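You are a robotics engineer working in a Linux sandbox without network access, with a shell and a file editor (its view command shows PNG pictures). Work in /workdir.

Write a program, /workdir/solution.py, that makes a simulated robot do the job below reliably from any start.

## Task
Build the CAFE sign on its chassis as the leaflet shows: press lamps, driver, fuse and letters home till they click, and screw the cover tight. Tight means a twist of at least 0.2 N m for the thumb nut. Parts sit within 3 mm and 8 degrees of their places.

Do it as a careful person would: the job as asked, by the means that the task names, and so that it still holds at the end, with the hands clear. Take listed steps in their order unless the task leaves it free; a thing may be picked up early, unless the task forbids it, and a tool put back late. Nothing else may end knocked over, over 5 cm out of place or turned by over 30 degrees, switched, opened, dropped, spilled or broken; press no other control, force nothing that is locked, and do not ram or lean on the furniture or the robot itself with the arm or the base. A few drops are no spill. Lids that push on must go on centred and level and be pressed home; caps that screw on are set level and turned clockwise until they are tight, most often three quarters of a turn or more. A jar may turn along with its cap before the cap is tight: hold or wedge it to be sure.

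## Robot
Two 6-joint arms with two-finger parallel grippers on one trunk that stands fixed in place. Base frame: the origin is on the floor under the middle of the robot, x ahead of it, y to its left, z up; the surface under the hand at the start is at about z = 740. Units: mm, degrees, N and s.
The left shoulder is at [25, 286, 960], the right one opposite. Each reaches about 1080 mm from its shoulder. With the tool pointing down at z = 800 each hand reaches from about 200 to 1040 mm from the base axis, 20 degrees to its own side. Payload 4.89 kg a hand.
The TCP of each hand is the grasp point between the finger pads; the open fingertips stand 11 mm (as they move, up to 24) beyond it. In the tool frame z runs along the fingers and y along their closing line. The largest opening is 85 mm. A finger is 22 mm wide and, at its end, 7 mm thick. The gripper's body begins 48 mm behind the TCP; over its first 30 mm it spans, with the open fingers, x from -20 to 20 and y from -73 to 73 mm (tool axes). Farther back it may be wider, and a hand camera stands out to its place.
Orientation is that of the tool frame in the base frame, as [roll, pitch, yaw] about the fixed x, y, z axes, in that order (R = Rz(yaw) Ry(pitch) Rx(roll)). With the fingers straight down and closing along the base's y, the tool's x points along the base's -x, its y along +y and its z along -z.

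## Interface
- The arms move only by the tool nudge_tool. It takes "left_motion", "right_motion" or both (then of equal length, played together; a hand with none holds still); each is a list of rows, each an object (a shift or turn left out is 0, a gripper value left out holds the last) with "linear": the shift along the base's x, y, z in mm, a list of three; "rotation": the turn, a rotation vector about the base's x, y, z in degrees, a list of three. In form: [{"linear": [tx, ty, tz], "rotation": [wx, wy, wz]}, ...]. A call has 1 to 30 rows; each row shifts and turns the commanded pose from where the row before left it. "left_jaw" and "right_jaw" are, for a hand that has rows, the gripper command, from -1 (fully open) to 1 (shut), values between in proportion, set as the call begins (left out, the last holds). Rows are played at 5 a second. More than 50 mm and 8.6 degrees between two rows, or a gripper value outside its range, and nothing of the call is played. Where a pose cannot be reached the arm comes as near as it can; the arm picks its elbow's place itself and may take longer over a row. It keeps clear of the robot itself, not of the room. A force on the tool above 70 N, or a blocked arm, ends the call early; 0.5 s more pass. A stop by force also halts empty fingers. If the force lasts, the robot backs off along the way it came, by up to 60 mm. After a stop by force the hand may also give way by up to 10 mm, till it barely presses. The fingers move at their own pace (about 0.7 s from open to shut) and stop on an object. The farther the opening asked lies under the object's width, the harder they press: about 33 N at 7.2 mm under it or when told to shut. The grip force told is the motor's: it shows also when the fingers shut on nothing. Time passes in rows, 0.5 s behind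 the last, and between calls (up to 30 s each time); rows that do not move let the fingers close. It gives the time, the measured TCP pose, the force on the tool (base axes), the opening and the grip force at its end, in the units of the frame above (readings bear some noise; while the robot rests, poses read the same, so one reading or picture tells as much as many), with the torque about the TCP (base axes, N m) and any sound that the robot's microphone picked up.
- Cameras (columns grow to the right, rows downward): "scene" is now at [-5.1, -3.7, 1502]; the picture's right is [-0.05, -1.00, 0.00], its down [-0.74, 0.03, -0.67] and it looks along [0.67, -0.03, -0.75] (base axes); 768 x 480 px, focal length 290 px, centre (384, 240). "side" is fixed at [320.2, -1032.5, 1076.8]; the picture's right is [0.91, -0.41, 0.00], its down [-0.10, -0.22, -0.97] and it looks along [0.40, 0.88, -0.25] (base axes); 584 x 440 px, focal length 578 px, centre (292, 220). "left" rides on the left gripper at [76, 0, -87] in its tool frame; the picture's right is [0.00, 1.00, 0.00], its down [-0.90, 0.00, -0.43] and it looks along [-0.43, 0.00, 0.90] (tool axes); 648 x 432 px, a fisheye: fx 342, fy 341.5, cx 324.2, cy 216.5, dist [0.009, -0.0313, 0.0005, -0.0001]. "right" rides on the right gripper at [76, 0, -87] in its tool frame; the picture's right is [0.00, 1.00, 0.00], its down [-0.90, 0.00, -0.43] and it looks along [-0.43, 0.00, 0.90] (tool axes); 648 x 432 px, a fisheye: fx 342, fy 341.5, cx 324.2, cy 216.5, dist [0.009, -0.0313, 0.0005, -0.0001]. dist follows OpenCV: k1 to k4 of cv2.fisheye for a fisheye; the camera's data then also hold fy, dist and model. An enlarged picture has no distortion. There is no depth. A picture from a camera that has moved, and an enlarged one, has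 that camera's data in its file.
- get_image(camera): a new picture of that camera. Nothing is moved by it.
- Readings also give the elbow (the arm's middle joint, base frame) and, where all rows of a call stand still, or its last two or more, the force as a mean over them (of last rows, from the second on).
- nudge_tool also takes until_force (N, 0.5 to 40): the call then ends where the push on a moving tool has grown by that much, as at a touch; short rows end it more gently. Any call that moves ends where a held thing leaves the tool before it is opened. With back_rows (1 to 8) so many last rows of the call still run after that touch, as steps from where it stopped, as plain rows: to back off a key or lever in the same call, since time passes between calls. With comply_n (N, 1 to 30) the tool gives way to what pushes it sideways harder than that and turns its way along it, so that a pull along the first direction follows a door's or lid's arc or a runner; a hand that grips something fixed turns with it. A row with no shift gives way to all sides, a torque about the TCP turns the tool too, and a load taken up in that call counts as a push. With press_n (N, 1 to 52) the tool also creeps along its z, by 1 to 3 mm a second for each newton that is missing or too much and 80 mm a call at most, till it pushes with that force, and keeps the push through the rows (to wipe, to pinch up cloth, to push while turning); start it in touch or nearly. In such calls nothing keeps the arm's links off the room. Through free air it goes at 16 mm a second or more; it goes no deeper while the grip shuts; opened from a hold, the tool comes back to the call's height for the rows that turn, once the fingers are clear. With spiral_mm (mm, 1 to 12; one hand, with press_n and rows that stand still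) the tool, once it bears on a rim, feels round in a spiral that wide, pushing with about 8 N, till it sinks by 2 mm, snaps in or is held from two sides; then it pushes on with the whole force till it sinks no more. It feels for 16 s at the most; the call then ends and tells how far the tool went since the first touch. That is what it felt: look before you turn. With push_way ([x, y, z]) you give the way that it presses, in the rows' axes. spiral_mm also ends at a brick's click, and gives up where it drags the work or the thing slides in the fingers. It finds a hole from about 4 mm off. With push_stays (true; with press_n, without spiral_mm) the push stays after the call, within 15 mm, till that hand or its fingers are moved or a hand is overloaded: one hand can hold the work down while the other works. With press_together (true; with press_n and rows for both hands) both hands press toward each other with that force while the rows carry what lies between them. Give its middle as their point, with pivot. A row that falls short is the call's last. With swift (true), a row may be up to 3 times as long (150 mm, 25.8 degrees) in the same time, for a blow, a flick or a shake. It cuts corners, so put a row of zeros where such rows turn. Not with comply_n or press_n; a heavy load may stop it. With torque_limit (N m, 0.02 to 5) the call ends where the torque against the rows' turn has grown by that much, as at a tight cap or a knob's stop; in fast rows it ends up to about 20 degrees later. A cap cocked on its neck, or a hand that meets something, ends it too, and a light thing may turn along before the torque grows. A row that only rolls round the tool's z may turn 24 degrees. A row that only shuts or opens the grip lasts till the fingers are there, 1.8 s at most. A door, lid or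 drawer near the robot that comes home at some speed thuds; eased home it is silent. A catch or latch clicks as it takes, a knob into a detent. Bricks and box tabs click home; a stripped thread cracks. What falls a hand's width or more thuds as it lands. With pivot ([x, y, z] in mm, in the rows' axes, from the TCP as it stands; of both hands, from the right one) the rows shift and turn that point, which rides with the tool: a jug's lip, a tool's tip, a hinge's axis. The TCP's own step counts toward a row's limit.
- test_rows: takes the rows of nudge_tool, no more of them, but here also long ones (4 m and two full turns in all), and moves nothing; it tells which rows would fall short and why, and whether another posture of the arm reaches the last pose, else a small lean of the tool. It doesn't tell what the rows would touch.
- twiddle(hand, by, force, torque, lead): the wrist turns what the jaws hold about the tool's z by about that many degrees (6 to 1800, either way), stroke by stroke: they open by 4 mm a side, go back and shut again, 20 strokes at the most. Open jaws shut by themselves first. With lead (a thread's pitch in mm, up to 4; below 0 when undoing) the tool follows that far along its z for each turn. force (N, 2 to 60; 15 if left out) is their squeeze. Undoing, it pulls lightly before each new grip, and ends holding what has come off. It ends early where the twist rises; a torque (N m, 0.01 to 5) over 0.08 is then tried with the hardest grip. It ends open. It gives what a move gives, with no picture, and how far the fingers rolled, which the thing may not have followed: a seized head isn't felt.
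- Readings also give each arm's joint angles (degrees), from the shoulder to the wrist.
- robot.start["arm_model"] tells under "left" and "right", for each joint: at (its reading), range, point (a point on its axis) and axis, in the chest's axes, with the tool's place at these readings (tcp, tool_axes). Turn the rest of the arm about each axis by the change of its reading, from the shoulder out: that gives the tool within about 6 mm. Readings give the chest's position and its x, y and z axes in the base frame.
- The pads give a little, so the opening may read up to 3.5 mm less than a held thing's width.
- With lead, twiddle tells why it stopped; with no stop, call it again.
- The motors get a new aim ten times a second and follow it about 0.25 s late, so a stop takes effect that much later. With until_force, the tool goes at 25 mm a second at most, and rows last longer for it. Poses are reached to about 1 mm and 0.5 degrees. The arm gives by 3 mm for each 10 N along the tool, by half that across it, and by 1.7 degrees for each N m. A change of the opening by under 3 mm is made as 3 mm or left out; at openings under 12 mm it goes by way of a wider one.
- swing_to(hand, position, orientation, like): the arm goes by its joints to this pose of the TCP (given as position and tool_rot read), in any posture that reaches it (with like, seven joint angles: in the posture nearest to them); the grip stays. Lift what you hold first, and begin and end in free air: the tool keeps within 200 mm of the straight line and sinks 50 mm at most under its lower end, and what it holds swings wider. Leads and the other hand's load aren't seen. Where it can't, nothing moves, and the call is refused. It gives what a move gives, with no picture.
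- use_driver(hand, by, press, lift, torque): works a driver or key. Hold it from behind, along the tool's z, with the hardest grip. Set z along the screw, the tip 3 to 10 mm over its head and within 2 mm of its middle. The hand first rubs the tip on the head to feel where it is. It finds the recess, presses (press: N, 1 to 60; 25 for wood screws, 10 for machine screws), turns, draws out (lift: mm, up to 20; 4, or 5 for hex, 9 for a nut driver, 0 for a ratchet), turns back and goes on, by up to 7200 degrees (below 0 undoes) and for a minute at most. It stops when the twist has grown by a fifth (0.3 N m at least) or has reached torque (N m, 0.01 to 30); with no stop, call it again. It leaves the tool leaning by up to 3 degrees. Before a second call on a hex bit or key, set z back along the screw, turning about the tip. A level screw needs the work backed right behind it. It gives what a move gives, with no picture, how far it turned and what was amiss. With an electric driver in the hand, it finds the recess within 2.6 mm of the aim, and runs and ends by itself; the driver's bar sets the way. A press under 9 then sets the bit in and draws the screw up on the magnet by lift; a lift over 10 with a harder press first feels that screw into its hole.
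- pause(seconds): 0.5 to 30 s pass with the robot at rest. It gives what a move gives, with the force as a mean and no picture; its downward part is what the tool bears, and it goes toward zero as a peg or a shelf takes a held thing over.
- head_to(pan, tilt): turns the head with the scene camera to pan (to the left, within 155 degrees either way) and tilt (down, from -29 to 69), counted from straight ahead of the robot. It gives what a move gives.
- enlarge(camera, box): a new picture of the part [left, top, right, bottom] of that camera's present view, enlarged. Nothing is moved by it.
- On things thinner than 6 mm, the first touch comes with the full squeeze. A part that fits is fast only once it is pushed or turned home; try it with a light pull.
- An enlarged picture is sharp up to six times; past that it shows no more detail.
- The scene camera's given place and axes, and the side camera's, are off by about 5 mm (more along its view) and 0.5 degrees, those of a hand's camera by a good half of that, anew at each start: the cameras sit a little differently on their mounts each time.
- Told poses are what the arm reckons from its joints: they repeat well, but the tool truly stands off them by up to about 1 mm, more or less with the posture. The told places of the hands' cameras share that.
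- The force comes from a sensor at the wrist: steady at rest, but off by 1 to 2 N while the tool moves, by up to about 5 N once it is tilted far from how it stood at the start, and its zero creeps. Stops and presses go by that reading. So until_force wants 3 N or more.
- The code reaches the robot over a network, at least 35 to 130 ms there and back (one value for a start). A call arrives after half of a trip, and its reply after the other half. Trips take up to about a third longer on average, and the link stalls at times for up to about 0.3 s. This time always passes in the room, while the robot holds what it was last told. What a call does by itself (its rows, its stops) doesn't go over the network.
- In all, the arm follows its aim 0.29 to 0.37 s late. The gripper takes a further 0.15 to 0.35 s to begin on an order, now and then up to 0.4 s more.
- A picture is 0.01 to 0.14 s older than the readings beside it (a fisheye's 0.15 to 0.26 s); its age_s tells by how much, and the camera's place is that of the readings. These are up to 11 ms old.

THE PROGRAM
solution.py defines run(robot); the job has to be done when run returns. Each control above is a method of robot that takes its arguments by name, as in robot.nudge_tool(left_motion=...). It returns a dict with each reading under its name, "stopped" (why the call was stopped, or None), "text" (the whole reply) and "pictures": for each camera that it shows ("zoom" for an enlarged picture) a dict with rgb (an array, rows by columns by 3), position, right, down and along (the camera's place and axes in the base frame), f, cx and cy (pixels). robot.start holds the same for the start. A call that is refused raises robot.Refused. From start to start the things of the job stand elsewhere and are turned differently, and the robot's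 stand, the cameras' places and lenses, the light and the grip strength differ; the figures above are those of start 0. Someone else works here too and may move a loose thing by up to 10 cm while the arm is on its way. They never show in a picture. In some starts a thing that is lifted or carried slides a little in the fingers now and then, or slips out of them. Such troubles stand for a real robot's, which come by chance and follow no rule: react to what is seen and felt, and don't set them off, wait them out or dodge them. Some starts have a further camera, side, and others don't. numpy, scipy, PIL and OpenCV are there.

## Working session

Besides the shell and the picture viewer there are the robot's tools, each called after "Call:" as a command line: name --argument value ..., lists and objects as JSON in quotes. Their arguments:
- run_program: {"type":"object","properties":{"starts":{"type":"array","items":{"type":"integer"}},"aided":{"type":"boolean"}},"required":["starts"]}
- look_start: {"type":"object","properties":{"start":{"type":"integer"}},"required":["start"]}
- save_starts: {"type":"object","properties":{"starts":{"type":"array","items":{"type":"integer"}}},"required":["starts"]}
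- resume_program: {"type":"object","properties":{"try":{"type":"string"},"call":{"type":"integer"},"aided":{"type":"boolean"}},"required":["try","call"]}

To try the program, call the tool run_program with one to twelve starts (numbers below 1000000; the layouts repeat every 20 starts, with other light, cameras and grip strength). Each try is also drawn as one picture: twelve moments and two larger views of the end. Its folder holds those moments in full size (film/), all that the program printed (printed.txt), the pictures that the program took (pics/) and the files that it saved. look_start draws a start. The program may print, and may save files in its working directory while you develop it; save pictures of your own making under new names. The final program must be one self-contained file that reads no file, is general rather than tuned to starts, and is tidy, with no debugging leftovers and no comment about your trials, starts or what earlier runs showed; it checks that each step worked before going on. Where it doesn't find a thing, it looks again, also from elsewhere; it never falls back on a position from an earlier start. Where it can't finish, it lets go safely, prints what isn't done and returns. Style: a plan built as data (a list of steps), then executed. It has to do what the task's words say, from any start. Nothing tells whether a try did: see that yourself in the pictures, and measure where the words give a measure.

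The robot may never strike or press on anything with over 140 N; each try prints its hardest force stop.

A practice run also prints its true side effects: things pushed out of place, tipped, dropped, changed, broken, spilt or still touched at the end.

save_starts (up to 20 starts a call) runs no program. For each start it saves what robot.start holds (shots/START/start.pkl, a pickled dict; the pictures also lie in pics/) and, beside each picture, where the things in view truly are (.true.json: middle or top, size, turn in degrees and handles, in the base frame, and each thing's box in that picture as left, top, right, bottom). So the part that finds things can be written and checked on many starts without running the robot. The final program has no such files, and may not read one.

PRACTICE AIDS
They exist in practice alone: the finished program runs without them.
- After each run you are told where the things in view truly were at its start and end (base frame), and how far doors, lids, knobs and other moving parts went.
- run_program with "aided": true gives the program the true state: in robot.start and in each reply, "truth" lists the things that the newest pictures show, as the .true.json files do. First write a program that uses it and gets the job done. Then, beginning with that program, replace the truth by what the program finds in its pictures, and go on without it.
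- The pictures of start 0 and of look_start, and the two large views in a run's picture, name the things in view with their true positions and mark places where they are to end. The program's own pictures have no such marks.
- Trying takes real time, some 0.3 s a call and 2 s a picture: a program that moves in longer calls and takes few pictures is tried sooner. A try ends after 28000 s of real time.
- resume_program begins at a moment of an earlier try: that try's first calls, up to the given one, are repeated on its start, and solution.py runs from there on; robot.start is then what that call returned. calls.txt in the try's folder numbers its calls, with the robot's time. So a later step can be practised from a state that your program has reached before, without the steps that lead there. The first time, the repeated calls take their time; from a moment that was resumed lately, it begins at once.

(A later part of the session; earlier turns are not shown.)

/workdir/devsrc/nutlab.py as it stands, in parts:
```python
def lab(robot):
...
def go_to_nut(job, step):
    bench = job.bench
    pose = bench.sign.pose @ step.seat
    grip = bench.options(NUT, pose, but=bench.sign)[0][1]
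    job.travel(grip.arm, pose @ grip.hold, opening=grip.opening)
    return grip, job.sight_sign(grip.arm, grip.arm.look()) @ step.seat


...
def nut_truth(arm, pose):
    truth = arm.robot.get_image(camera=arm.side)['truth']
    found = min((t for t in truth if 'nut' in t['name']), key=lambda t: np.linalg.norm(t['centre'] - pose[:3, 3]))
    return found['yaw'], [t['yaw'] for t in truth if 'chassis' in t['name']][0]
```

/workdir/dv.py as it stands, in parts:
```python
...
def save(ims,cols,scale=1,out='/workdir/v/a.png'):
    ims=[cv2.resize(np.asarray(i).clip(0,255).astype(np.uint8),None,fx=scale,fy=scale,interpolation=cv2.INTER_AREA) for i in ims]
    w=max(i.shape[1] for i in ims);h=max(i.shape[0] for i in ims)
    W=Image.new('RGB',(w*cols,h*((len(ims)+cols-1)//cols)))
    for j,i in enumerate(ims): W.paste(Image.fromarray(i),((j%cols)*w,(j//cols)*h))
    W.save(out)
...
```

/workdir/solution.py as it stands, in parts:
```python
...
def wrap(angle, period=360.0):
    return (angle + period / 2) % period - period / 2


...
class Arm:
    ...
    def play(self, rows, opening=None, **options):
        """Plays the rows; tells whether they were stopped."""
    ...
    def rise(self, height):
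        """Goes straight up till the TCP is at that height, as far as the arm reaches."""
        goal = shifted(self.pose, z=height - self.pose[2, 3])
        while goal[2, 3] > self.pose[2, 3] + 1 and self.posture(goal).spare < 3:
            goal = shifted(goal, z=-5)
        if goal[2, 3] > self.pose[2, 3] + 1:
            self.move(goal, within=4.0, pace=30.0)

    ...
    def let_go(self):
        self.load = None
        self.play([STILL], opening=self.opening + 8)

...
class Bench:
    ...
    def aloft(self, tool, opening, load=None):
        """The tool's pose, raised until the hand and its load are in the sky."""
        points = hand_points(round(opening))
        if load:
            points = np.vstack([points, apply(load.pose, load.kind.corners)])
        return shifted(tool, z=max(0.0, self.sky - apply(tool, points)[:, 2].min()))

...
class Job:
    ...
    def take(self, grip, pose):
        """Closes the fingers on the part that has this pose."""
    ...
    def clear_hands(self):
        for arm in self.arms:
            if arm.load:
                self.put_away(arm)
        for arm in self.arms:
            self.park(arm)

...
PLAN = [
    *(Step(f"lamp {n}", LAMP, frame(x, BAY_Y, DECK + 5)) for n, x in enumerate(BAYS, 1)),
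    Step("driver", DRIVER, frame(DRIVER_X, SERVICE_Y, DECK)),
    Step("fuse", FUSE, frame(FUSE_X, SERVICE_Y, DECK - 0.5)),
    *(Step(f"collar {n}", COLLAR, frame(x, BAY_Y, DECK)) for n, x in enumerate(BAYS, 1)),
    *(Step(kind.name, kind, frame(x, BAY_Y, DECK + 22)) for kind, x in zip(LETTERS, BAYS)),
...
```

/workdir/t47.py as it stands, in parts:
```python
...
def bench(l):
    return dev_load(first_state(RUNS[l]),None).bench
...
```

Call:
run_program --starts '[1002,1003,1005,1008,1012,1017,1018,1019,1006,1009,1013,1001]'

```text
start 1002: the program ran to its end; ended at 980 s after 468 calls; force stops 0; side effects: none; picture: runs/037_start1002/film.png
truly, at the start (base frame, mm): sign chassis middle [788.0, -104.0, 772.0], turned -90.0 degrees; driver cover middle [825.0, 222.0, 754.0], turned -87.0 degrees; letter collar middle [748.0, 193.0, 754.0], turned -174.0 degrees; letter collar middle [928.0, 130.0, 754.0], turned 22.0 degrees; letter collar middle [1028.0, 192.0, 754.0], turned 6.0 degrees; letter collar middle [638.0, 289.0, 754.0], turned 19.0 degrees; lamp module middle [678.0, 144.0, 748.0], turned 73.0 degrees; letter face middle [927.0, -113.0, 750.0], turned -130.0 degrees; lamp module middle [617.0, -39.0, 748.0], turned -26.0 degrees; letter face middle [969.0, -377.0, 750.0], turned 180.0 degrees; lamp module middle [680.0, 68.0, 748.0], turned 105.0 degrees; letter face middle [734.0, -381.0, 750.0], turned -15.0 degrees; lamp module middle [657.0, -347.0, 748.0], turned 11.0 degrees; letter face middle [849.0, -379.0, 750.0], turned 111.0 degrees; lamp driver middle [631.0, -113.0, 749.0], turned -28.0 degrees; fuse cartridge middle [666.0, -35.0, 751.0], turned -112.0 degrees
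truly, at the end (base frame, mm): sign chassis middle [787.0, -104.0, 772.0], turned -91.0 degrees; driver cover middle [747.0, -104.0, 776.0], turned -90.0 degrees; letter collar middle [819.0, -68.0, 776.0], turned -90.0 degrees; letter collar middle [818.0, -140.0, 776.0], turned 90.0 degrees; letter collar middle [818.0, -212.0, 776.0], turned 89.0 degrees; letter collar middle [820.0, 4.0, 776.0], turned -91.0 degrees; lamp module middle [818.0, -140.0, 775.0], turned 90.0 degrees; letter face middle [819.0, 4.0, 794.0], turned -91.0 degrees; lamp module middle [820.0, 4.0, 775.0], turned -90.0 degrees; letter face middle [819.0, -68.0, 794.0], turned -90.0 degrees; lamp module middle [817.0, -212.0, 775.0], turned 90.0 degrees; letter face middle [818.0, -140.0, 794.0], turned -90.0 degrees; lamp module middle [818.0, -68.0, 775.0], turned 90.0 degrees; letter face middle [817.0, -212.0, 794.0], turned -91.0 degrees; lamp driver middle [747.0, -87.0, 772.0], turned -90.0 degrees; fuse cartridge middle [746.0, -132.0, 773.0], turned -172.0 degrees
trouble: the fingers missed the collar
the sign is built

start 1003: the program ran to its end; ended at 970 s after 445 calls; force stops 0; side effects: none; picture: runs/037_start1003/film.png
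truly, at the start (base frame, mm): sign chassis middle [816.0, 1.0, 772.0], turned -84.0 degrees; driver cover middle [641.0, 285.0, 754.0], turned -32.0 degrees; letter collar middle [982.0, 198.0, 754.0], turned -146.0 degrees; letter collar middle [790.0, 403.0, 754.0], turned 44.0 degrees; letter collar middle [763.0, 211.0, 754.0], turned -92.0 degrees; letter collar middle [850.0, 255.0, 754.0], turned 52.0 degrees; lamp module middle [664.0, 3.0, 748.0], turned 163.0 degrees; letter face middle [829.0, -248.0, 750.0], turned -138.0 degrees; lamp module middle [691.0, 133.0, 748.0], turned 94.0 degrees; letter face middle [665.0, -140.0, 750.0], turned 180.0 degrees; lamp module middle [622.0, 377.0, 748.0], turned -61.0 degrees; letter face middle [595.0, -259.0, 750.0], turned 1.0 degrees; lamp module middle [654.0, 199.0, 748.0], turned -156.0 degrees; letter face middle [769.0, -357.0, 750.0], turned -73.0 degrees; lamp driver middle [564.0, 120.0, 749.0], turned 41.0 degrees; fuse cartridge middle [769.0, -467.0, 751.0], turned -177.0 degrees
truly, at the end (base frame, mm): sign chassis middle [814.0, 2.0, 772.0], turned -84.0 degrees; driver cover middle [773.0, -3.0, 776.0], turned -84.0 degrees; letter collar middle [858.0, -102.0, 776.0], turned -84.0 degrees; letter collar middle [833.0, 112.0, 776.0], turned -84.0 degrees; letter collar middle [850.0, -31.0, 776.0], turned 7.0 degrees; letter collar middle [841.0, 40.0, 776.0], turned 6.0 degrees; lamp module middle [833.0, 112.0, 775.0], turned 97.0 degrees; letter face middle [833.0, 112.0, 794.0], turned -84.0 degrees; lamp module middle [849.0, -31.0, 775.0], turned 96.0 degrees; letter face middle [841.0, 41.0, 794.0], turned -84.0 degrees; lamp module middle [858.0, -102.0, 775.0], turned -84.0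 degrees; letter face middle [849.0, -31.0, 794.0], turned -83.0 degrees; lamp module middle [841.0, 41.0, 775.0], turned 97.0 degrees; letter face middle [857.0, -102.0, 794.0], turned -84.0 degrees; lamp driver middle [772.0, 13.0, 772.0], turned -84.0 degrees; fuse cartridge middle [777.0, -32.0, 773.0], turned -81.0 degrees
the sign is built

start 1005: the program ran to its end; ended at 878 s after 414 calls; force stops 0; side effects: none; picture: runs/037_start1005/film.png
truly, at the start (base frame, mm): sign chassis middle [745.0, 0.0, 772.0], turned -90.0 degrees; driver cover middle [952.0, 319.0, 754.0], turned -94.0 degrees; letter collar middle [651.0, 324.0, 754.0], turned -103.0 degrees; letter collar middle [748.0, 403.0, 754.0], turned -21.0 degrees; letter collar middle [680.0, 213.0, 754.0], turned -55.0 degrees; letter collar middle [563.0, 200.0, 754.0], turned 174.0 degrees; lamp module middle [642.0, -150.0, 748.0], turned 49.0 degrees; letter face middle [870.0, -132.0, 750.0], turned -36.0 degrees; lamp module middle [867.0, -61.0, 748.0], turned 103.0 degrees; letter face middle [614.0, 92.0, 750.0], turned 91.0 degrees; lamp module middle [597.0, -72.0, 748.0], turned -150.0 degrees; letter face middle [710.0, -298.0, 750.0], turned 8.0 degrees; lamp module middle [635.0, -11.0, 748.0], turned -120.0 degrees; letter face middle [1001.0, -308.0, 750.0], turned -145.0 degrees; lamp driver middle [783.0, -306.0, 749.0], turned -87.0 degrees; fuse cartridge middle [540.0, -146.0, 751.0], turned -92.0 degrees
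truly, at the end (base frame, mm): sign chassis middle [744.0, 0.0, 772.0], turned -90.0 degrees; driver cover middle [703.0, 0.0, 776.0], turned 90.0 degrees; letter collar middle [775.0, 37.0, 776.0], turned -180.0 degrees; letter collar middle [775.0, -36.0, 776.0], turned -90.0 degrees; letter collar middle [775.0, -108.0, 776.0], turned 0.0 degrees; letter collar middle [775.0, 108.0, 776.0], turned 90.0 degrees; lamp module middle [775.0, -108.0, 775.0], turned 90.0 degrees; letter face middle [775.0, 108.0, 794.0], turned -90.0 degrees; lamp module middle [775.0, 36.0, 775.0], turned 90.0 degrees; letter face middle [775.0, 36.0, 794.0], turned -90.0 degrees; lamp module middle [775.0, 108.0, 775.0], turned 90.0 degrees; letter face middle [775.0, -36.0, 794.0], turned -90.0 degrees; lamp module middle [775.0, -36.0, 775.0], turned -90.0 degrees; letter face middle [775.0, -108.0, 794.0], turned -90.0 degrees; lamp driver middle [703.0, 16.0, 772.0], turned -90.0 degrees; fuse cartridge middle [703.0, -29.0, 773.0], turned -153.0 degrees
the sign is built

start 1008: the program ran to its end; ended at 901 s after 410 calls; force stops 0; side effects: none; picture: runs/037_start1008/film.png
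truly, at the start (base frame, mm): sign chassis middle [748.0, -66.0, 772.0], turned -91.0 degrees; driver cover middle [593.0, 225.0, 754.0], turned -128.0 degrees; letter collar middle [856.0, 211.0, 754.0], turned 46.0 degrees; letter collar middle [862.0, 11.0, 754.0], turned -89.0 degrees; letter collar middle [751.0, 256.0, 754.0], turned 49.0 degrees; letter collar middle [746.0, 171.0, 754.0], turned -2.0 degrees; lamp module middle [883.0, -140.0, 748.0], turned 27.0 degrees; letter face middle [592.0, -437.0, 750.0], turned 81.0 degrees; lamp module middle [663.0, -304.0, 748.0], turned 127.0 degrees; letter face middle [610.0, -187.0, 750.0], turned 40.0 degrees; lamp module middle [583.0, 4.0, 748.0], turned -3.0 degrees; letter face middle [813.0, -538.0, 750.0], turned 40.0 degrees; lamp module middle [566.0, -71.0, 748.0], turned -96.0 degrees; letter face middle [679.0, -426.0, 750.0], turned -97.0 degrees; lamp driver middle [785.0, -314.0, 749.0], turned -169.0 degrees; fuse cartridge middle [540.0, -534.0, 751.0], turned 109.0 degrees
truly, at the end (base frame, mm): sign chassis middle [746.0, -65.0, 772.0], turned -91.0 degrees; driver cover middle [705.0, -64.0, 776.0], turned -91.0 degrees; letter collar middle [777.0, -101.0, 776.0], turned -1.0 degrees; letter collar middle [775.0, -173.0, 776.0], turned -1.0 degrees; letter collar middle [780.0, 43.0, 776.0], turned -1.0 degrees; letter collar middle [778.0, -29.0, 776.0], turned -91.0 degrees; lamp module middle [779.0, 43.0, 775.0], turned 89.0 degrees; letter face middle [779.0, 43.0, 794.0], turned -91.0 degrees; lamp module middle [777.0, -101.0, 775.0], turned -91.0 degrees; letter face middle [778.0, -29.0, 794.0], turned -91.0 degrees; lamp module middle [778.0, -29.0, 775.0], turned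 -91.0 degrees; letter face middle [776.0, -101.0, 794.0], turned -91.0 degrees; lamp module middle [775.0, -173.0, 775.0], turned -91.0 degrees; letter face middle [775.0, -173.0, 794.0], turned -91.0 degrees; lamp driver middle [706.0, -48.0, 772.0], turned -91.0 degrees; fuse cartridge middle [705.0, -93.0, 773.0], turned -133.0 degrees
the sign is built

start 1012: the program ran to its end; ended at 928 s after 430 calls; force stops 0; side effects: none; picture: runs/037_start1012/film.png
truly, at the start (base frame, mm): sign chassis middle [763.0, -28.0, 772.0], turned -89.0 degrees; driver cover middle [578.0, 143.0, 754.0], turned -100.0 degrees; letter collar middle [725.0, 359.0, 754.0], turned -55.0 degrees; letter collar middle [621.0, -16.0, 754.0], turned -32.0 degrees; letter collar middle [768.0, 196.0, 754.0], turned 163.0 degrees; letter collar middle [899.0, 57.0, 754.0], turned 87.0 degrees; lamp module middle [949.0, 174.0, 748.0], turned -150.0 degrees; letter face middle [560.0, -481.0, 750.0], turned 13.0 degrees; lamp module middle [597.0, 321.0, 748.0], turned -144.0 degrees; letter face middle [710.0, -441.0, 750.0], turned -144.0 degrees; lamp module middle [604.0, -110.0, 748.0], turned 154.0 degrees; letter face middle [660.0, -346.0, 750.0], turned 96.0 degrees; lamp module middle [540.0, -119.0, 748.0], turned 131.0 degrees; letter face middle [751.0, -284.0, 750.0], turned -74.0 degrees; lamp driver middle [634.0, -202.0, 749.0], turned 160.0 degrees; fuse cartridge middle [869.0, -331.0, 751.0], turned 28.0 degrees
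truly, at the end (base frame, mm): sign chassis middle [761.0, -27.0, 772.0], turned -89.0 degrees; driver cover middle [720.0, -28.0, 776.0], turned -89.0 degrees; letter collar middle [793.0, -63.0, 776.0], turned -179.0 degrees; letter collar middle [791.0, 81.0, 776.0], turned -89.0 degrees; letter collar middle [792.0, 9.0, 776.0], turned 91.0 degrees; letter collar middle [794.0, -135.0, 776.0], turned -179.0 degrees; lamp module middle [794.0, -135.0, 775.0], turned -90.0 degrees; letter face middle [791.0, 81.0, 794.0], turned -90.0 degrees; lamp module middle [793.0, -63.0, 775.0], turned 91.0 degrees; letter face middle [792.0, 9.0, 794.0], turned -89.0 degrees; lamp module middle [792.0, 9.0, 775.0], turned 90.0 degrees; letter face middle [793.0, -63.0, 794.0], turned -89.0 degrees; lamp module middle [791.0, 81.0, 775.0], turned 91.0 degrees; letter face middle [793.0, -135.0, 794.0], turned -89.0 degrees; lamp driver middle [720.0, -12.0, 772.0], turned -89.0 degrees; fuse cartridge middle [720.0, -57.0, 773.0], turned 118.0 degrees
trouble: the fingers missed the collar
the sign is built

start 1017: the program ran to its end; ended at 904 s after 408 calls; force stops 0; side effects: none; picture: runs/037_start1017/film.png
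truly, at the start (base frame, mm): sign chassis middle [738.0, -35.0, 772.0], turned -98.0 degrees; driver cover middle [581.0, 341.0, 754.0], turned -54.0 degrees; letter collar middle [760.0, 315.0, 754.0], turned 93.0 degrees; letter collar middle [781.0, 431.0, 754.0], turned -139.0 degrees; letter collar middle [993.0, 307.0, 754.0], turned 167.0 degrees; letter collar middle [773.0, 206.0, 754.0], turned -65.0 degrees; lamp module middle [608.0, 43.0, 748.0], turned 68.0 degrees; letter face middle [734.0, -377.0, 750.0], turned -59.0 degrees; lamp module middle [591.0, 187.0, 748.0], turned 160.0 degrees; letter face middle [635.0, -499.0, 750.0], turned 147.0 degrees; lamp module middle [864.0, -45.0, 748.0], turned -164.0 degrees; letter face middle [585.0, -143.0, 750.0], turned 105.0 degrees; lamp module middle [544.0, 43.0, 748.0], turned 151.0 degrees; letter face middle [860.0, -262.0, 750.0], turned 99.0 degrees; lamp driver middle [555.0, -341.0, 749.0], turned -109.0 degrees; fuse cartridge middle [783.0, -253.0, 751.0], turned 31.0 degrees
truly, at the end (base frame, mm): sign chassis middle [736.0, -35.0, 772.0], turned -97.0 degrees; driver cover middle [695.0, -29.0, 776.0], turned -97.0 degrees; letter collar middle [781.0, 68.0, 776.0], turned -7.0 degrees; letter collar middle [771.0, -3.0, 776.0], turned 82.0 degrees; letter collar middle [753.0, -146.0, 776.0], turned 173.0 degrees; letter collar middle [762.0, -74.0, 776.0], turned 173.0 degrees; lamp module middle [772.0, -3.0, 775.0], turned 83.0 degrees; letter face middle [780.0, 68.0, 794.0], turned -97.0 degrees; lamp module middle [762.0, -75.0, 775.0], turned 83.0 degrees; letter face middle [771.0, -3.0, 794.0], turned -98.0 degrees; lamp module middle [753.0, -146.0, 775.0], turned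 -98.0 degrees; letter face middle [762.0, -75.0, 794.0], turned -98.0 degrees; lamp module middle [781.0, 68.0, 775.0], turned 83.0 degrees; letter face middle [753.0, -146.0, 794.0], turned -98.0 degrees; lamp driver middle [697.0, -14.0, 772.0], turned -97.0 degrees; fuse cartridge middle [691.0, -58.0, 773.0], turned 112.0 degrees
the sign is built

start 1018: the program ran to its end; ended at 903 s after 416 calls; force stops 0; side effects: none; picture: runs/037_start1018/film.png
truly, at the start (base frame, mm): sign chassis middle [768.0, -148.0, 772.0], turned 84.0 degrees; driver cover middle [634.0, 19.0, 754.0], turned 90.0 degrees; letter collar middle [738.0, 181.0, 754.0], turned -124.0 degrees; letter collar middle [901.0, 112.0, 754.0], turned 44.0 degrees; letter collar middle [780.0, 365.0, 754.0], turned 48.0 degrees; letter collar middle [811.0, 72.0, 754.0], turned -150.0 degrees; lamp module middle [608.0, 240.0, 748.0], turned -85.0 degrees; letter face middle [931.0, -177.0, 750.0], turned 154.0 degrees; lamp module middle [642.0, 181.0, 748.0], turned -179.0 degrees; letter face middle [963.0, -377.0, 750.0], turned 105.0 degrees; lamp module middle [950.0, -104.0, 748.0], turned 47.0 degrees; letter face middle [603.0, -181.0, 750.0], turned -141.0 degrees; lamp module middle [922.0, -244.0, 748.0], turned 0.0 degrees; letter face middle [583.0, -444.0, 750.0], turned 103.0 degrees; lamp driver middle [682.0, -507.0, 749.0], turned 158.0 degrees; fuse cartridge middle [614.0, -256.0, 751.0], turned -142.0 degrees
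truly, at the end (base frame, mm): sign chassis middle [768.0, -147.0, 772.0], turned 84.0 degrees; driver cover middle [810.0, -152.0, 776.0], turned 84.0 degrees; letter collar middle [734.0, -180.0, 776.0], turned 173.0 degrees; letter collar middle [750.0, -37.0, 776.0], turned -7.0 degrees; letter collar middle [742.0, -108.0, 776.0], turned -96.0 degrees; letter collar middle [726.0, -251.0, 776.0], turned -97.0 degrees; lamp module middle [733.0, -180.0, 775.0], turned -96.0 degrees; letter face middle [725.0, -251.0, 794.0], turned 83.0 degrees; lamp module middle [726.0, -251.0, 775.0], turned -97.0 degrees; letter face middle [733.0, -180.0, 794.0], turned 83.0 degrees; lamp module middle [750.0, -37.0, 775.0], turned 84.0 degrees; letter face middle [742.0, -108.0, 794.0], turned 84.0 degrees; lamp module middle [742.0, -108.0, 775.0], turned -97.0 degrees; letter face middle [750.0, -37.0, 794.0], turned 83.0 degrees; lamp driver middle [807.0, -168.0, 772.0], turned 84.0 degrees; fuse cartridge middle [812.0, -123.0, 773.0], turned -29.0 degrees
the sign is built

start 1019: the program ran to its end; ended at 936 s after 407 calls; force stops 0; side effects: none; picture: runs/037_start1019/film.png
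truly, at the start (base frame, mm): sign chassis middle [719.0, -122.0, 772.0], turned -100.0 degrees; driver cover middle [635.0, 312.0, 754.0], turned -160.0 degrees; letter collar middle [629.0, 108.0, 754.0], turned 93.0 degrees; letter collar middle [723.0, 139.0, 754.0], turned -1.0 degrees; letter collar middle [874.0, 70.0, 754.0], turned -155.0 degrees; letter collar middle [543.0, 39.0, 754.0], turned -73.0 degrees; lamp module middle [879.0, -89.0, 748.0], turned 65.0 degrees; letter face middle [881.0, -178.0, 750.0], turned 81.0 degrees; lamp module middle [803.0, 257.0, 748.0], turned 2.0 degrees; letter face middle [886.0, -458.0, 750.0], turned 73.0 degrees; lamp module middle [541.0, -326.0, 748.0], turned 77.0 degrees; letter face middle [870.0, -360.0, 750.0], turned -11.0 degrees; lamp module middle [541.0, -122.0, 748.0], turned -10.0 degrees; letter face middle [632.0, -442.0, 750.0], turned -164.0 degrees; lamp driver middle [717.0, -348.0, 749.0], turned 85.0 degrees; fuse cartridge middle [591.0, -122.0, 751.0], turned -24.0 degrees
truly, at the end (base frame, mm): sign chassis middle [717.0, -122.0, 772.0], turned -100.0 degrees; driver cover middle [677.0, -116.0, 776.0], turned 80.0 degrees; letter collar middle [754.0, -92.0, 776.0], turned 170.0 degrees; letter collar middle [742.0, -163.0, 776.0], turned 80.0 degrees; letter collar middle [729.0, -234.0, 776.0], turned -100.0 degrees; letter collar middle [767.0, -21.0, 776.0], turned -10.0 degrees; lamp module middle [741.0, -163.0, 775.0], turned 80.0 degrees; letter face middle [767.0, -21.0, 794.0], turned -100.0 degrees; lamp module middle [754.0, -92.0, 775.0], turned -100.0 degrees; letter face middle [754.0, -92.0, 794.0], turned -101.0 degrees; lamp module middle [729.0, -234.0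, 775.0], turned 80.0 degrees; letter face middle [741.0, -163.0, 794.0], turned -100.0 degrees; lamp module middle [767.0, -21.0, 775.0], turned 80.0 degrees; letter face middle [728.0, -234.0, 794.0], turned -100.0 degrees; lamp driver middle [680.0, -99.0, 772.0], turned -100.0 degrees; fuse cartridge middle [672.0, -143.0, 773.0], turned -94.0 degrees
the sign is built

start 1006: the program ran to its end; ended at 1044 s after 479 calls; force stops 0; side effects: none; picture: runs/037_start1006/film.png
truly, at the start (base frame, mm): sign chassis middle [880.0, 15.0, 772.0], turned -82.0 degrees; driver cover middle [622.0, 363.0, 754.0], turned 87.0 degrees; letter collar middle [934.0, 514.0, 754.0], turned -78.0 degrees; letter collar middle [763.0, 431.0, 754.0], turned 71.0 degrees; letter collar middle [654.0, 95.0, 754.0], turned 89.0 degrees; letter collar middle [659.0, 190.0, 754.0], turned -108.0 degrees; lamp module middle [712.0, 300.0, 748.0], turned 30.0 degrees; letter face middle [892.0, -328.0, 750.0], turned -38.0 degrees; lamp module middle [748.0, -38.0, 748.0], turned 77.0 degrees; letter face middle [712.0, -161.0, 750.0], turned 85.0 degrees; lamp module middle [738.0, 118.0, 748.0], turned -169.0 degrees; letter face middle [741.0, -323.0, 750.0], turned 90.0 degrees; lamp module middle [687.0, -25.0, 748.0], turned -46.0 degrees; letter face middle [987.0, -241.0, 750.0], turned 85.0 degrees; lamp driver middle [702.0, -240.0, 749.0], turned 129.0 degrees; fuse cartridge middle [972.0, -376.0, 751.0], turned 41.0 degrees
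truly, at the end (base frame, mm): sign chassis middle [841.0, -6.0, 772.0], turned -84.0 degrees; driver cover middle [801.0, -11.0, 776.0], turned -84.0 degrees; letter collar middle [860.0, 104.0, 776.0], turned -173.0 degrees; letter collar middle [885.0, -110.0, 776.0], turned 96.0 degrees; letter collar middle [876.0, -39.0, 776.0], turned -174.0 degrees; letter collar middle [868.0, 33.0, 776.0], turned -173.0 degrees; lamp module middle [868.0, 33.0, 775.0], turned -83.0 degrees; letter face middle [860.0, 104.0, 794.0], turned -83.0 degrees; lamp module middle [884.0, -110.0, 775.0], turned 96.0 degrees; letter face middle [868.0, 33.0, 794.0], turned -83.0 degrees; lamp module middle [876.0, -39.0, 775.0], turned -84.0 degrees; letter face middle [876.0, -39.0, 794.0], turned -84.0 degrees; lamp module middle [860.0, 104.0, 775.0], turned -83.0 degrees; letter face middle [884.0, -110.0, 794.0], turned -84.0 degrees; lamp driver middle [799.0, 5.0, 772.0], turned -84.0 degrees; fuse cartridge middle [804.0, -40.0, 773.0], turned 18.0 degrees
trouble: the lamp is gone from its place
the sign is built

start 1009: the program ran to its end; ended at 1126 s after 521 calls; force stops 0; side effects: none; picture: runs/037_start1009/film.png
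truly, at the start (base frame, mm): sign chassis middle [881.0, 128.0, 772.0], turned 77.0 degrees; driver cover middle [743.0, 484.0, 754.0], turned -18.0 degrees; letter collar middle [894.0, 368.0, 754.0], turned 161.0 degrees; letter collar middle [687.0, 172.0, 754.0], turned 66.0 degrees; letter collar middle [1012.0, 442.0, 754.0], turned -104.0 degrees; letter collar middle [596.0, 296.0, 754.0], turned 160.0 degrees; lamp module middle [589.0, 195.0, 748.0], turned 101.0 degrees; letter face middle [872.0, -156.0, 750.0], turned -7.0 degrees; lamp module middle [766.0, 363.0, 748.0], turned 111.0 degrees; letter face middle [718.0, -14.0, 750.0], turned 11.0 degrees; lamp module middle [681.0, 56.0, 748.0], turned -96.0 degrees; letter face middle [613.0, -78.0, 750.0], turned 113.0 degrees; lamp module middle [735.0, 247.0, 748.0], turned -167.0 degrees; letter face middle [713.0, -140.0, 750.0], turned 154.0 degrees; lamp driver middle [735.0, 79.0, 749.0], turned 123.0 degrees; fuse cartridge middle [777.0, -177.0, 751.0], turned -38.0 degrees
truly, at the end (base frame, mm): sign chassis middle [864.0, 133.0, 772.0], turned 82.0 degrees; driver cover middle [905.0, 127.0, 776.0], turned -99.0 degrees; letter collar middle [839.0, 173.0, 776.0], turned -98.0 degrees; letter collar middle [817.0, 31.0, 776.0], turned 82.0 degrees; letter collar middle [849.0, 244.0, 776.0], turned -8.0 degrees; letter collar middle [828.0, 102.0, 776.0], turned 82.0 degrees; lamp module middle [828.0, 102.0, 775.0], turned 82.0 degrees; letter face middle [818.0, 31.0, 794.0], turned 82.0 degrees; lamp module middle [839.0, 173.0, 775.0], turned -98.0 degrees; letter face middle [828.0, 102.0, 794.0], turned 81.0 degrees; lamp module middle [849.0, 244.0, 775.0], turned 82.0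 degrees; letter face middle [839.0, 173.0, 794.0], turned 82.0 degrees; lamp module middle [818.0, 31.0, 775.0], turned 82.0 degrees; letter face middle [849.0, 245.0, 794.0], turned 82.0 degrees; lamp driver middle [902.0, 111.0, 772.0], turned 81.0 degrees; fuse cartridge middle [909.0, 156.0, 773.0], turned 138.0 degrees
trouble: the part slipped out of the fingers
trouble: the fingers missed the collar
the sign is built

start 1013: the program ran to its end; ended at 888 s after 398 calls; force stops 0; side effects: none; picture: runs/037_start1013/film.png
truly, at the start (base frame, mm): sign chassis middle [706.0, 79.0, 772.0], turned -72.0 degrees; driver cover middle [587.0, 506.0, 754.0], turned 92.0 degrees; letter collar middle [898.0, 521.0, 754.0], turned 53.0 degrees; letter collar middle [945.0, 371.0, 754.0], turned -95.0 degrees; letter collar middle [743.0, 482.0, 754.0], turned 123.0 degrees; letter collar middle [825.0, 334.0, 754.0], turned -157.0 degrees; lamp module middle [688.0, 285.0, 748.0], turned -163.0 degrees; letter face middle [868.0, -233.0, 750.0], turned 46.0 degrees; lamp module middle [660.0, 358.0, 748.0], turned -147.0 degrees; letter face middle [751.0, -209.0, 750.0], turned 127.0 degrees; lamp module middle [546.0, -158.0, 748.0], turned -106.0 degrees; letter face middle [640.0, -168.0, 750.0], turned -57.0 degrees; lamp module middle [606.0, 300.0, 748.0], turned -86.0 degrees; letter face middle [712.0, -317.0, 750.0], turned -25.0 degrees; lamp driver middle [590.0, -349.0, 749.0], turned 159.0 degrees; fuse cartridge middle [829.0, -361.0, 751.0], turned 177.0 degrees
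truly, at the end (base frame, mm): sign chassis middle [705.0, 80.0, 772.0], turned -72.0 degrees; driver cover middle [666.0, 68.0, 776.0], turned -72.0 degrees; letter collar middle [746.0, 55.0, 776.0], turned -72.0 degrees; letter collar middle [768.0, -13.0, 776.0], turned -162.0 degrees; letter collar middle [701.0, 192.0, 776.0], turned 18.0 degrees; letter collar middle [724.0, 123.0, 776.0], turned 108.0 degrees; lamp module middle [702.0, 192.0, 775.0], turned 108.0 degrees; letter face middle [702.0, 192.0, 794.0], turned -72.0 degrees; lamp module middle [724.0, 124.0, 775.0], turned 108.0 degrees; letter face middle [723.0, 124.0, 794.0], turned -72.0 degrees; lamp module middle [746.0, 55.0, 775.0], turned -72.0 degrees; letter face middle [745.0, 55.0, 794.0], turned -72.0 degrees; lamp module middle [768.0, -13.0, 775.0], turned -72.0 degrees; letter face middle [767.0, -13.0, 794.0], turned -72.0 degrees; lamp driver middle [661.0, 83.0, 772.0], turned -72.0 degrees; fuse cartridge middle [675.0, 40.0, 773.0], turned -75.0 degrees
the sign is built

start 1001: the program ran to its end; ended at 996 s after 455 calls; force stops 0; side effects: none; picture: runs/037_start1001/film.png
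truly, at the start (base frame, mm): sign chassis middle [824.0, -50.0, 772.0], turned 116.0 degrees; driver cover middle [675.0, 303.0, 754.0], turned 110.0 degrees; letter collar middle [771.0, 258.0, 754.0], turned -74.0 degrees; letter collar middle [921.0, 170.0, 754.0], turned -157.0 degrees; letter collar middle [767.0, 424.0, 754.0], turned -107.0 degrees; letter collar middle [904.0, 284.0, 754.0], turned -142.0 degrees; lamp module middle [766.0, 181.0, 748.0], turned 72.0 degrees; letter face middle [890.0, -415.0, 750.0], turned -114.0 degrees; lamp module middle [584.0, 47.0, 748.0], turned -75.0 degrees; letter face middle [663.0, -462.0, 750.0], turned 128.0 degrees; lamp module middle [650.0, -87.0, 748.0], turned 88.0 degrees; letter face middle [611.0, -195.0, 750.0], turned -42.0 degrees; lamp module middle [590.0, -125.0, 748.0], turned 6.0 degrees; letter face middle [778.0, -296.0, 750.0], turned 21.0 degrees; lamp driver middle [676.0, -356.0, 749.0], turned -107.0 degrees; fuse cartridge middle [597.0, -364.0, 751.0], turned 25.0 degrees
truly, at the end (base frame, mm): sign chassis middle [823.0, -49.0, 772.0], turned 117.0 degrees; driver cover middle [861.0, -30.0, 776.0], turned 116.0 degrees; letter collar middle [844.0, -159.0, 776.0], turned -154.0 degrees; letter collar middle [748.0, 34.0, 776.0], turned 117.0 degrees; letter collar middle [812.0, -95.0, 776.0], turned 117.0 degrees; letter collar middle [780.0, -31.0, 776.0], turned 117.0 degrees; lamp module middle [780.0, -30.0, 775.0], turned -63.0 degrees; letter face middle [844.0, -159.0, 794.0], turned 116.0 degrees; lamp module middle [812.0, -95.0, 775.0], turned 116.0 degrees; letter face middle [812.0, -95.0, 794.0], turned 117.0 degrees; lamp module middle [844.0, -159.0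, 775.0], turned -63.0 degrees; letter face middle [780.0, -30.0, 794.0], turned 117.0 degrees; lamp module middle [748.0, 34.0, 775.0], turned -63.0 degrees; letter face middle [748.0, 34.0, 794.0], turned 117.0 degrees; lamp driver middle [867.0, -45.0, 772.0], turned 117.0 degrees; fuse cartridge middle [847.0, -5.0, 773.0], turned -39.0 degrees
trouble: the fingers met something on their way to the collar
the sign is built
```

```bash
cd /workdir
cat > devsrc/nutD.py <<'E'


def run(robot):
    job = lab(robot)
    for step in PLAN[-2:]:
        grip, pose = go_to_nut(job, step)
        arm = grip.arm
        n0, c0 = nut_truth(arm, pose)
        zero = arm.twist
        job.take(grip, pose)
        arm.load = None
        out = []
        for i in range(12):
            arm.play([{"rotation": [0, 0, -4.0]}])
            t = arm.twist - zero
            out.append('%.2f/%d' % (t, wrap(n0 - nut_truth(arm, pose)[0])))
        print(step.name, 'grip', arm.readings[arm.side + '_gripper_force'], 'twist/nut turn:', *out)
        arm.let_go()
        arm.rise(job.bench.aloft(arm.pose, arm.opening)[2, 3])
    job.clear_hands()
E
cat final_v2.py devsrc/nutlab.py devsrc/nutD.py > solution.py
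python3 - <<'E'
from PIL import Image, ImageDraw
import glob,os,re
ds=sorted(glob.glob('/workdir/runs/037_start*'))
tiles=[]
for d in ds:
    f=sorted(glob.glob(d+'/film/11_*.png'))[0]
    im=Image.open(f).convert('RGB')
    t=im.crop((200,90,440,250)).resize((480,320),Image.LANCZOS)
    ImageDraw.Draw(t).text((5,305),d[-4:],fill=(255,255,0))
    tiles.append(t)
W=Image.new('RGB',(480*4,320*3))
for j,t in enumerate(tiles): W.paste(t,((j%4)*480,(j//4)*320))
W.save('/workdir/v/a.png')
E
```

```text
(no output)
```

View /workdir/v/a.png

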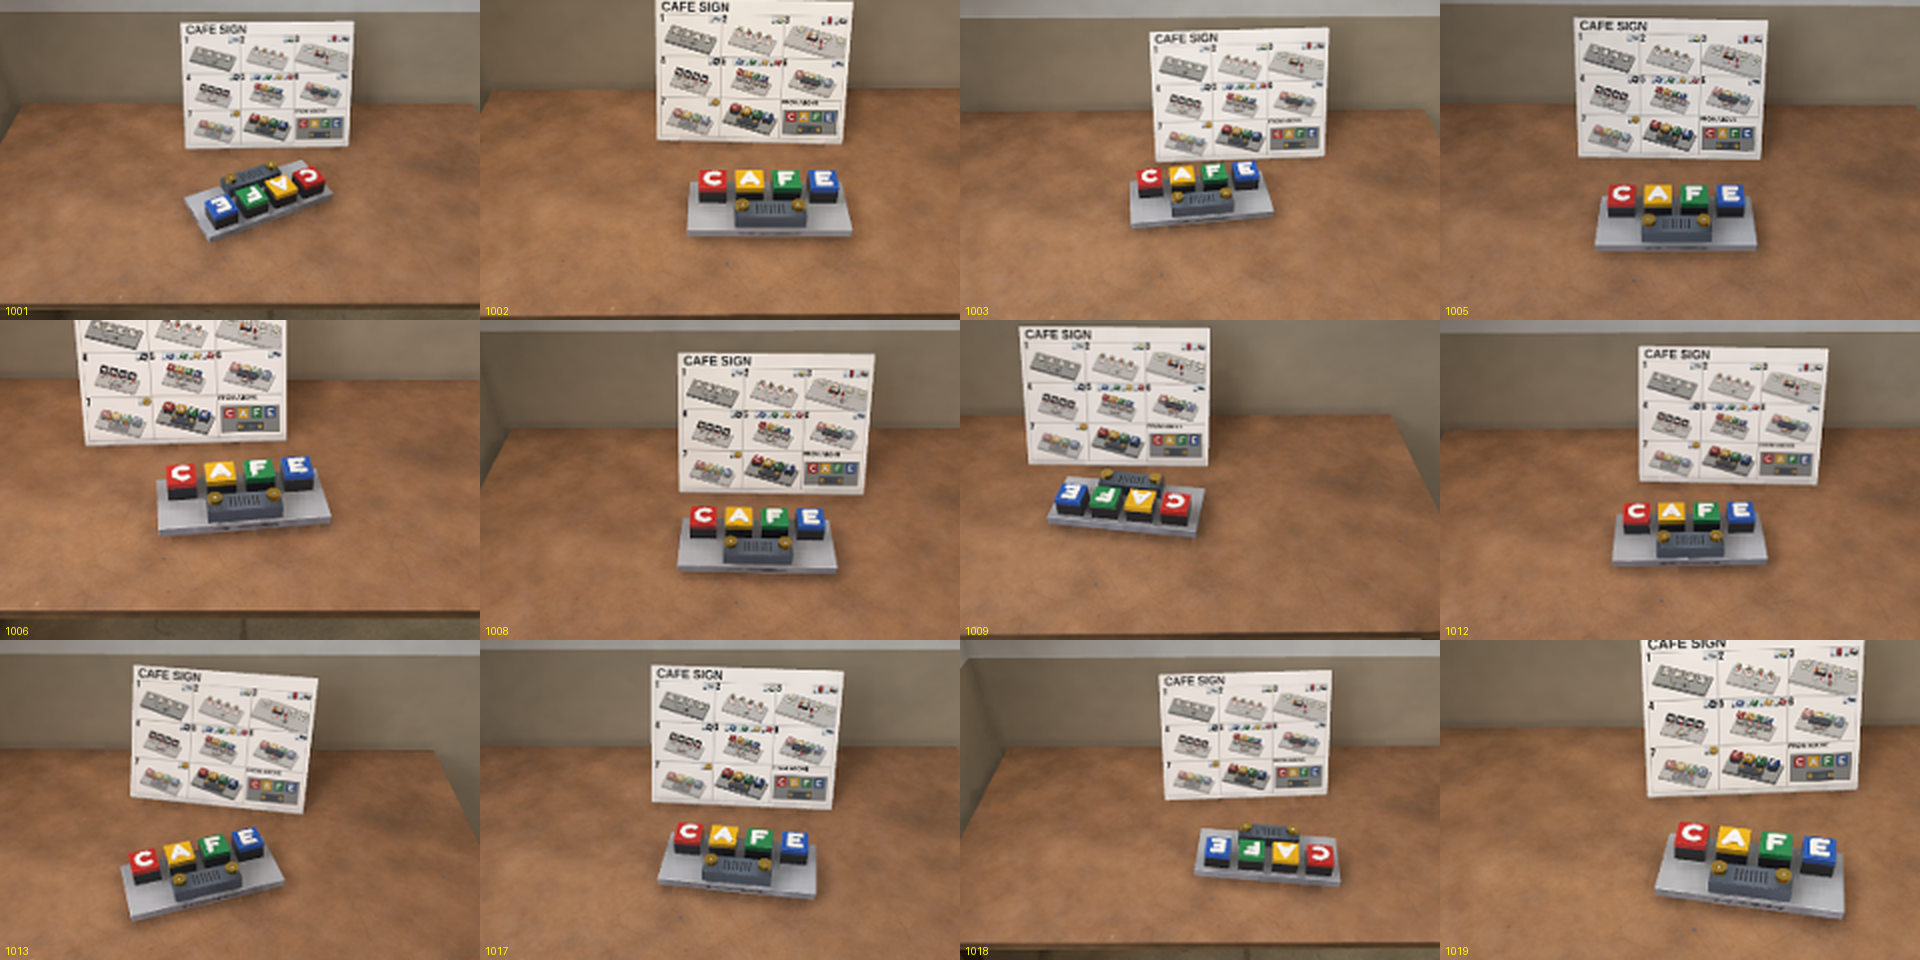

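Call:
resume_program --try "037_start1013" --call 398 --aided true

```text
start 1013: the program crashed; ended at 934 s after 29 calls; force stops 0; side effects: none; picture: runs/038_start1013/film.png
truly, at the start (base frame, mm): sign chassis middle [706.0, 79.0, 772.0], turned -72.0 degrees; driver cover middle [587.0, 506.0, 754.0], turned 92.0 degrees; letter collar middle [898.0, 521.0, 754.0], turned 53.0 degrees; letter collar middle [945.0, 371.0, 754.0], turned -95.0 degrees; letter collar middle [743.0, 482.0, 754.0], turned 123.0 degrees; letter collar middle [825.0, 334.0, 754.0], turned -157.0 degrees; lamp module middle [688.0, 285.0, 748.0], turned -163.0 degrees; letter face middle [868.0, -233.0, 750.0], turned 46.0 degrees; lamp module middle [660.0, 358.0, 748.0], turned -147.0 degrees; letter face middle [751.0, -209.0, 750.0], turned 127.0 degrees; lamp module middle [546.0, -158.0, 748.0], turned -106.0 degrees; letter face middle [640.0, -168.0, 750.0], turned -57.0 degrees; lamp module middle [606.0, 300.0, 748.0], turned -86.0 degrees; letter face middle [712.0, -317.0, 750.0], turned -25.0 degrees; lamp driver middle [590.0, -349.0, 749.0], turned 159.0 degrees; fuse cartridge middle [829.0, -361.0, 751.0], turned 177.0 degrees
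truly, at the end (base frame, mm): sign chassis middle [705.0, 80.0, 772.0], turned -72.0 degrees; driver cover middle [666.0, 68.0, 776.0], turned -72.0 degrees; letter collar middle [746.0, 55.0, 776.0], turned -72.0 degrees; letter collar middle [768.0, -13.0, 776.0], turned -162.0 degrees; letter collar middle [701.0, 192.0, 776.0], turned 18.0 degrees; letter collar middle [724.0, 123.0, 776.0], turned 108.0 degrees; lamp module middle [702.0, 192.0, 775.0], turned 108.0 degrees; letter face middle [702.0, 192.0, 794.0], turned -72.0 degrees; lamp module middle [724.0, 124.0, 775.0], turned 108.0 degrees; letter face middle [723.0, 124.0, 794.0], turned -72.0 degrees; lamp module middle [746.0, 55.0, 775.0], turned -72.0 degrees; letter face middle [745.0, 55.0, 794.0], turned -72.0 degrees; lamp module middle [768.0, -13.0, 775.0], turned -72.0 degrees; letter face middle [767.0, -13.0, 794.0], turned -72.0 degrees; lamp driver middle [661.0, 83.0, 772.0], turned -72.0 degrees; fuse cartridge middle [675.0, 40.0, 773.0], turned -75.0 degrees
Traceback (most recent call last):
  File "solution.py", line 1854, in run
    n0, c0 = nut_truth(arm, pose)
             ~~~~~~~~~^^^^^^^^^^^
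  File "solution.py", line 1845, in nut_truth
    found = min((t for t in truth if 'nut' in t['name']), key=lambda t: np.linalg.norm(t['centre'] - pose[:3, 3]))
ValueError: min() iterable argument is empty
```

Call:
resume_program --try "037_start1009" --call 521 --aided true

```text
start 1009: the program crashed; ended at 1174 s after 29 calls; force stops 0; side effects: none; picture: runs/039_start1009/film.png
truly, at the start (base frame, mm): sign chassis middle [881.0, 128.0, 772.0], turned 77.0 degrees; driver cover middle [743.0, 484.0, 754.0], turned -18.0 degrees; letter collar middle [894.0, 368.0, 754.0], turned 161.0 degrees; letter collar middle [687.0, 172.0, 754.0], turned 66.0 degrees; letter collar middle [1012.0, 442.0, 754.0], turned -104.0 degrees; letter collar middle [596.0, 296.0, 754.0], turned 160.0 degrees; lamp module middle [589.0, 195.0, 748.0], turned 101.0 degrees; letter face middle [872.0, -156.0, 750.0], turned -7.0 degrees; lamp module middle [766.0, 363.0, 748.0], turned 111.0 degrees; letter face middle [718.0, -14.0, 750.0], turned 11.0 degrees; lamp module middle [681.0, 56.0, 748.0], turned -96.0 degrees; letter face middle [613.0, -78.0, 750.0], turned 113.0 degrees; lamp module middle [735.0, 247.0, 748.0], turned -167.0 degrees; letter face middle [713.0, -140.0, 750.0], turned 154.0 degrees; lamp driver middle [735.0, 79.0, 749.0], turned 123.0 degrees; fuse cartridge middle [777.0, -177.0, 751.0], turned -38.0 degrees
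truly, at the end (base frame, mm): sign chassis middle [864.0, 133.0, 772.0], turned 82.0 degrees; driver cover middle [905.0, 127.0, 776.0], turned -99.0 degrees; letter collar middle [839.0, 173.0, 776.0], turned -98.0 degrees; letter collar middle [817.0, 31.0, 776.0], turned 82.0 degrees; letter collar middle [849.0, 244.0, 776.0], turned -8.0 degrees; letter collar middle [828.0, 102.0, 776.0], turned 82.0 degrees; lamp module middle [828.0, 102.0, 775.0], turned 82.0 degrees; letter face middle [818.0, 31.0, 794.0], turned 82.0 degrees; lamp module middle [839.0, 173.0, 775.0], turned -98.0 degrees; letter face middle [828.0, 102.0, 794.0], turned 81.0 degrees; lamp module middle [849.0, 244.0, 775.0], turned 82.0 degrees; letter face middle [839.0, 173.0, 794.0], turned 82.0 degrees; lamp module middle [818.0, 31.0, 775.0], turned 82.0 degrees; letter face middle [849.0, 245.0, 794.0], turned 82.0 degrees; lamp driver middle [902.0, 111.0, 772.0], turned 81.0 degrees; fuse cartridge middle [909.0, 156.0, 773.0], turned 138.0 degrees
Traceback (most recent call last):
  File "solution.py", line 1854, in run
    n0, c0 = nut_truth(arm, pose)
             ~~~~~~~~~^^^^^^^^^^^
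  File "solution.py", line 1845, in nut_truth
    found = min((t for t in truth if 'nut' in t['name']), key=lambda t: np.linalg.norm(t['centre'] - pose[:3, 3]))
ValueError: min() iterable argument is empty
```

Call:
resume_program --try "037_start1001" --call 455 --aided true

```text
start 1001: the program crashed; ended at 1052 s after 29 calls; force stops 0; side effects: none; picture: runs/040_start1001/film.png
truly, at the start (base frame, mm): sign chassis middle [824.0, -50.0, 772.0], turned 116.0 degrees; driver cover middle [675.0, 303.0, 754.0], turned 110.0 degrees; letter collar middle [771.0, 258.0, 754.0], turned -74.0 degrees; letter collar middle [921.0, 170.0, 754.0], turned -157.0 degrees; letter collar middle [767.0, 424.0, 754.0], turned -107.0 degrees; letter collar middle [904.0, 284.0, 754.0], turned -142.0 degrees; lamp module middle [766.0, 181.0, 748.0], turned 72.0 degrees; letter face middle [890.0, -415.0, 750.0], turned -114.0 degrees; lamp module middle [584.0, 47.0, 748.0], turned -75.0 degrees; letter face middle [663.0, -462.0, 750.0], turned 128.0 degrees; lamp module middle [650.0, -87.0, 748.0], turned 88.0 degrees; letter face middle [611.0, -195.0, 750.0], turned -42.0 degrees; lamp module middle [590.0, -125.0, 748.0], turned 6.0 degrees; letter face middle [778.0, -296.0, 750.0], turned 21.0 degrees; lamp driver middle [676.0, -356.0, 749.0], turned -107.0 degrees; fuse cartridge middle [597.0, -364.0, 751.0], turned 25.0 degrees
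truly, at the end (base frame, mm): sign chassis middle [823.0, -49.0, 772.0], turned 117.0 degrees; driver cover middle [861.0, -30.0, 776.0], turned 116.0 degrees; letter collar middle [844.0, -159.0, 776.0], turned -154.0 degrees; letter collar middle [748.0, 34.0, 776.0], turned 117.0 degrees; letter collar middle [812.0, -95.0, 776.0], turned 117.0 degrees; letter collar middle [780.0, -31.0, 776.0], turned 117.0 degrees; lamp module middle [780.0, -30.0, 775.0], turned -63.0 degrees; letter face middle [844.0, -159.0, 794.0], turned 116.0 degrees; lamp module middle [812.0, -95.0, 775.0], turned 116.0 degrees; letter face middle [812.0, -95.0, 794.0], turned 117.0 degrees; lamp module middle [844.0, -159.0, 775.0], turned -63.0 degrees; letter face middle [780.0, -30.0, 794.0], turned 117.0 degrees; lamp module middle [748.0, 34.0, 775.0], turned -63.0 degrees; letter face middle [748.0, 34.0, 794.0], turned 117.0 degrees; lamp driver middle [867.0, -45.0, 772.0], turned 117.0 degrees; fuse cartridge middle [847.0, -5.0, 773.0], turned -39.0 degrees
Traceback (most recent call last):
  File "solution.py", line 1854, in run
    n0, c0 = nut_truth(arm, pose)
             ~~~~~~~~~^^^^^^^^^^^
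  File "solution.py", line 1845, in nut_truth
    found = min((t for t in truth if 'nut' in t['name']), key=lambda t: np.linalg.norm(t['centre'] - pose[:3, 3]))
ValueError: min() iterable argument is empty
```

Call:
resume_program --try "037_start1001" --call 455 --aided true

```text
start 1001: the program ran to its end; ended at 1103 s after 92 calls; force stops 0; side effects: none; picture: runs/041_start1001/film.png
truly, at the start (base frame, mm): sign chassis middle [824.0, -50.0, 772.0], turned 116.0 degrees; driver cover middle [675.0, 303.0, 754.0], turned 110.0 degrees; letter collar middle [771.0, 258.0, 754.0], turned -74.0 degrees; letter collar middle [921.0, 170.0, 754.0], turned -157.0 degrees; letter collar middle [767.0, 424.0, 754.0], turned -107.0 degrees; letter collar middle [904.0, 284.0, 754.0], turned -142.0 degrees; lamp module middle [766.0, 181.0, 748.0], turned 72.0 degrees; letter face middle [890.0, -415.0, 750.0], turned -114.0 degrees; lamp module middle [584.0, 47.0, 748.0], turned -75.0 degrees; letter face middle [663.0, -462.0, 750.0], turned 128.0 degrees; lamp module middle [650.0, -87.0, 748.0], turned 88.0 degrees; letter face middle [611.0, -195.0, 750.0], turned -42.0 degrees; lamp module middle [590.0, -125.0, 748.0], turned 6.0 degrees; letter face middle [778.0, -296.0, 750.0], turned 21.0 degrees; lamp driver middle [676.0, -356.0, 749.0], turned -107.0 degrees; fuse cartridge middle [597.0, -364.0, 751.0], turned 25.0 degrees
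truly, at the end (base frame, mm): sign chassis middle [823.0, -49.0, 772.0], turned 117.0 degrees; driver cover middle [861.0, -30.0, 776.0], turned 116.0 degrees; letter collar middle [844.0, -159.0, 776.0], turned -154.0 degrees; letter collar middle [748.0, 34.0, 776.0], turned 117.0 degrees; letter collar middle [812.0, -95.0, 776.0], turned 117.0 degrees; letter collar middle [780.0, -31.0, 776.0], turned 117.0 degrees; letter face middle [844.0, -159.0, 794.0], turned 116.0 degrees; letter face middle [812.0, -95.0, 794.0], turned 117.0 degrees; letter face middle [780.0, -30.0, 794.0], turned 117.0 degrees; letter face middle [748.0, 34.0, 794.0], turned 117.0 degrees; thumb nut middle [883.0, -77.0, 797.0], turned 179.0 degrees; thumb nut middle [837.0, 16.0, 797.0], turned -10.0 degrees
nut 1 grip 29.8 twist/nut turn: 0.21/0 0.49/0 0.43/0 0.36/1 0.31/1 0.29/1 0.23/1 0.18/1 0.12/1 0.05/1 0.04/1 0.02/1
nut 2 grip 29.4 twist/nut turn: 0.42/0 0.36/0 0.33/1 0.25/1 0.20/1 0.19/1 0.12/1 0.05/1 0.01/1 -0.06/1 0.32/1 0.45/1
```

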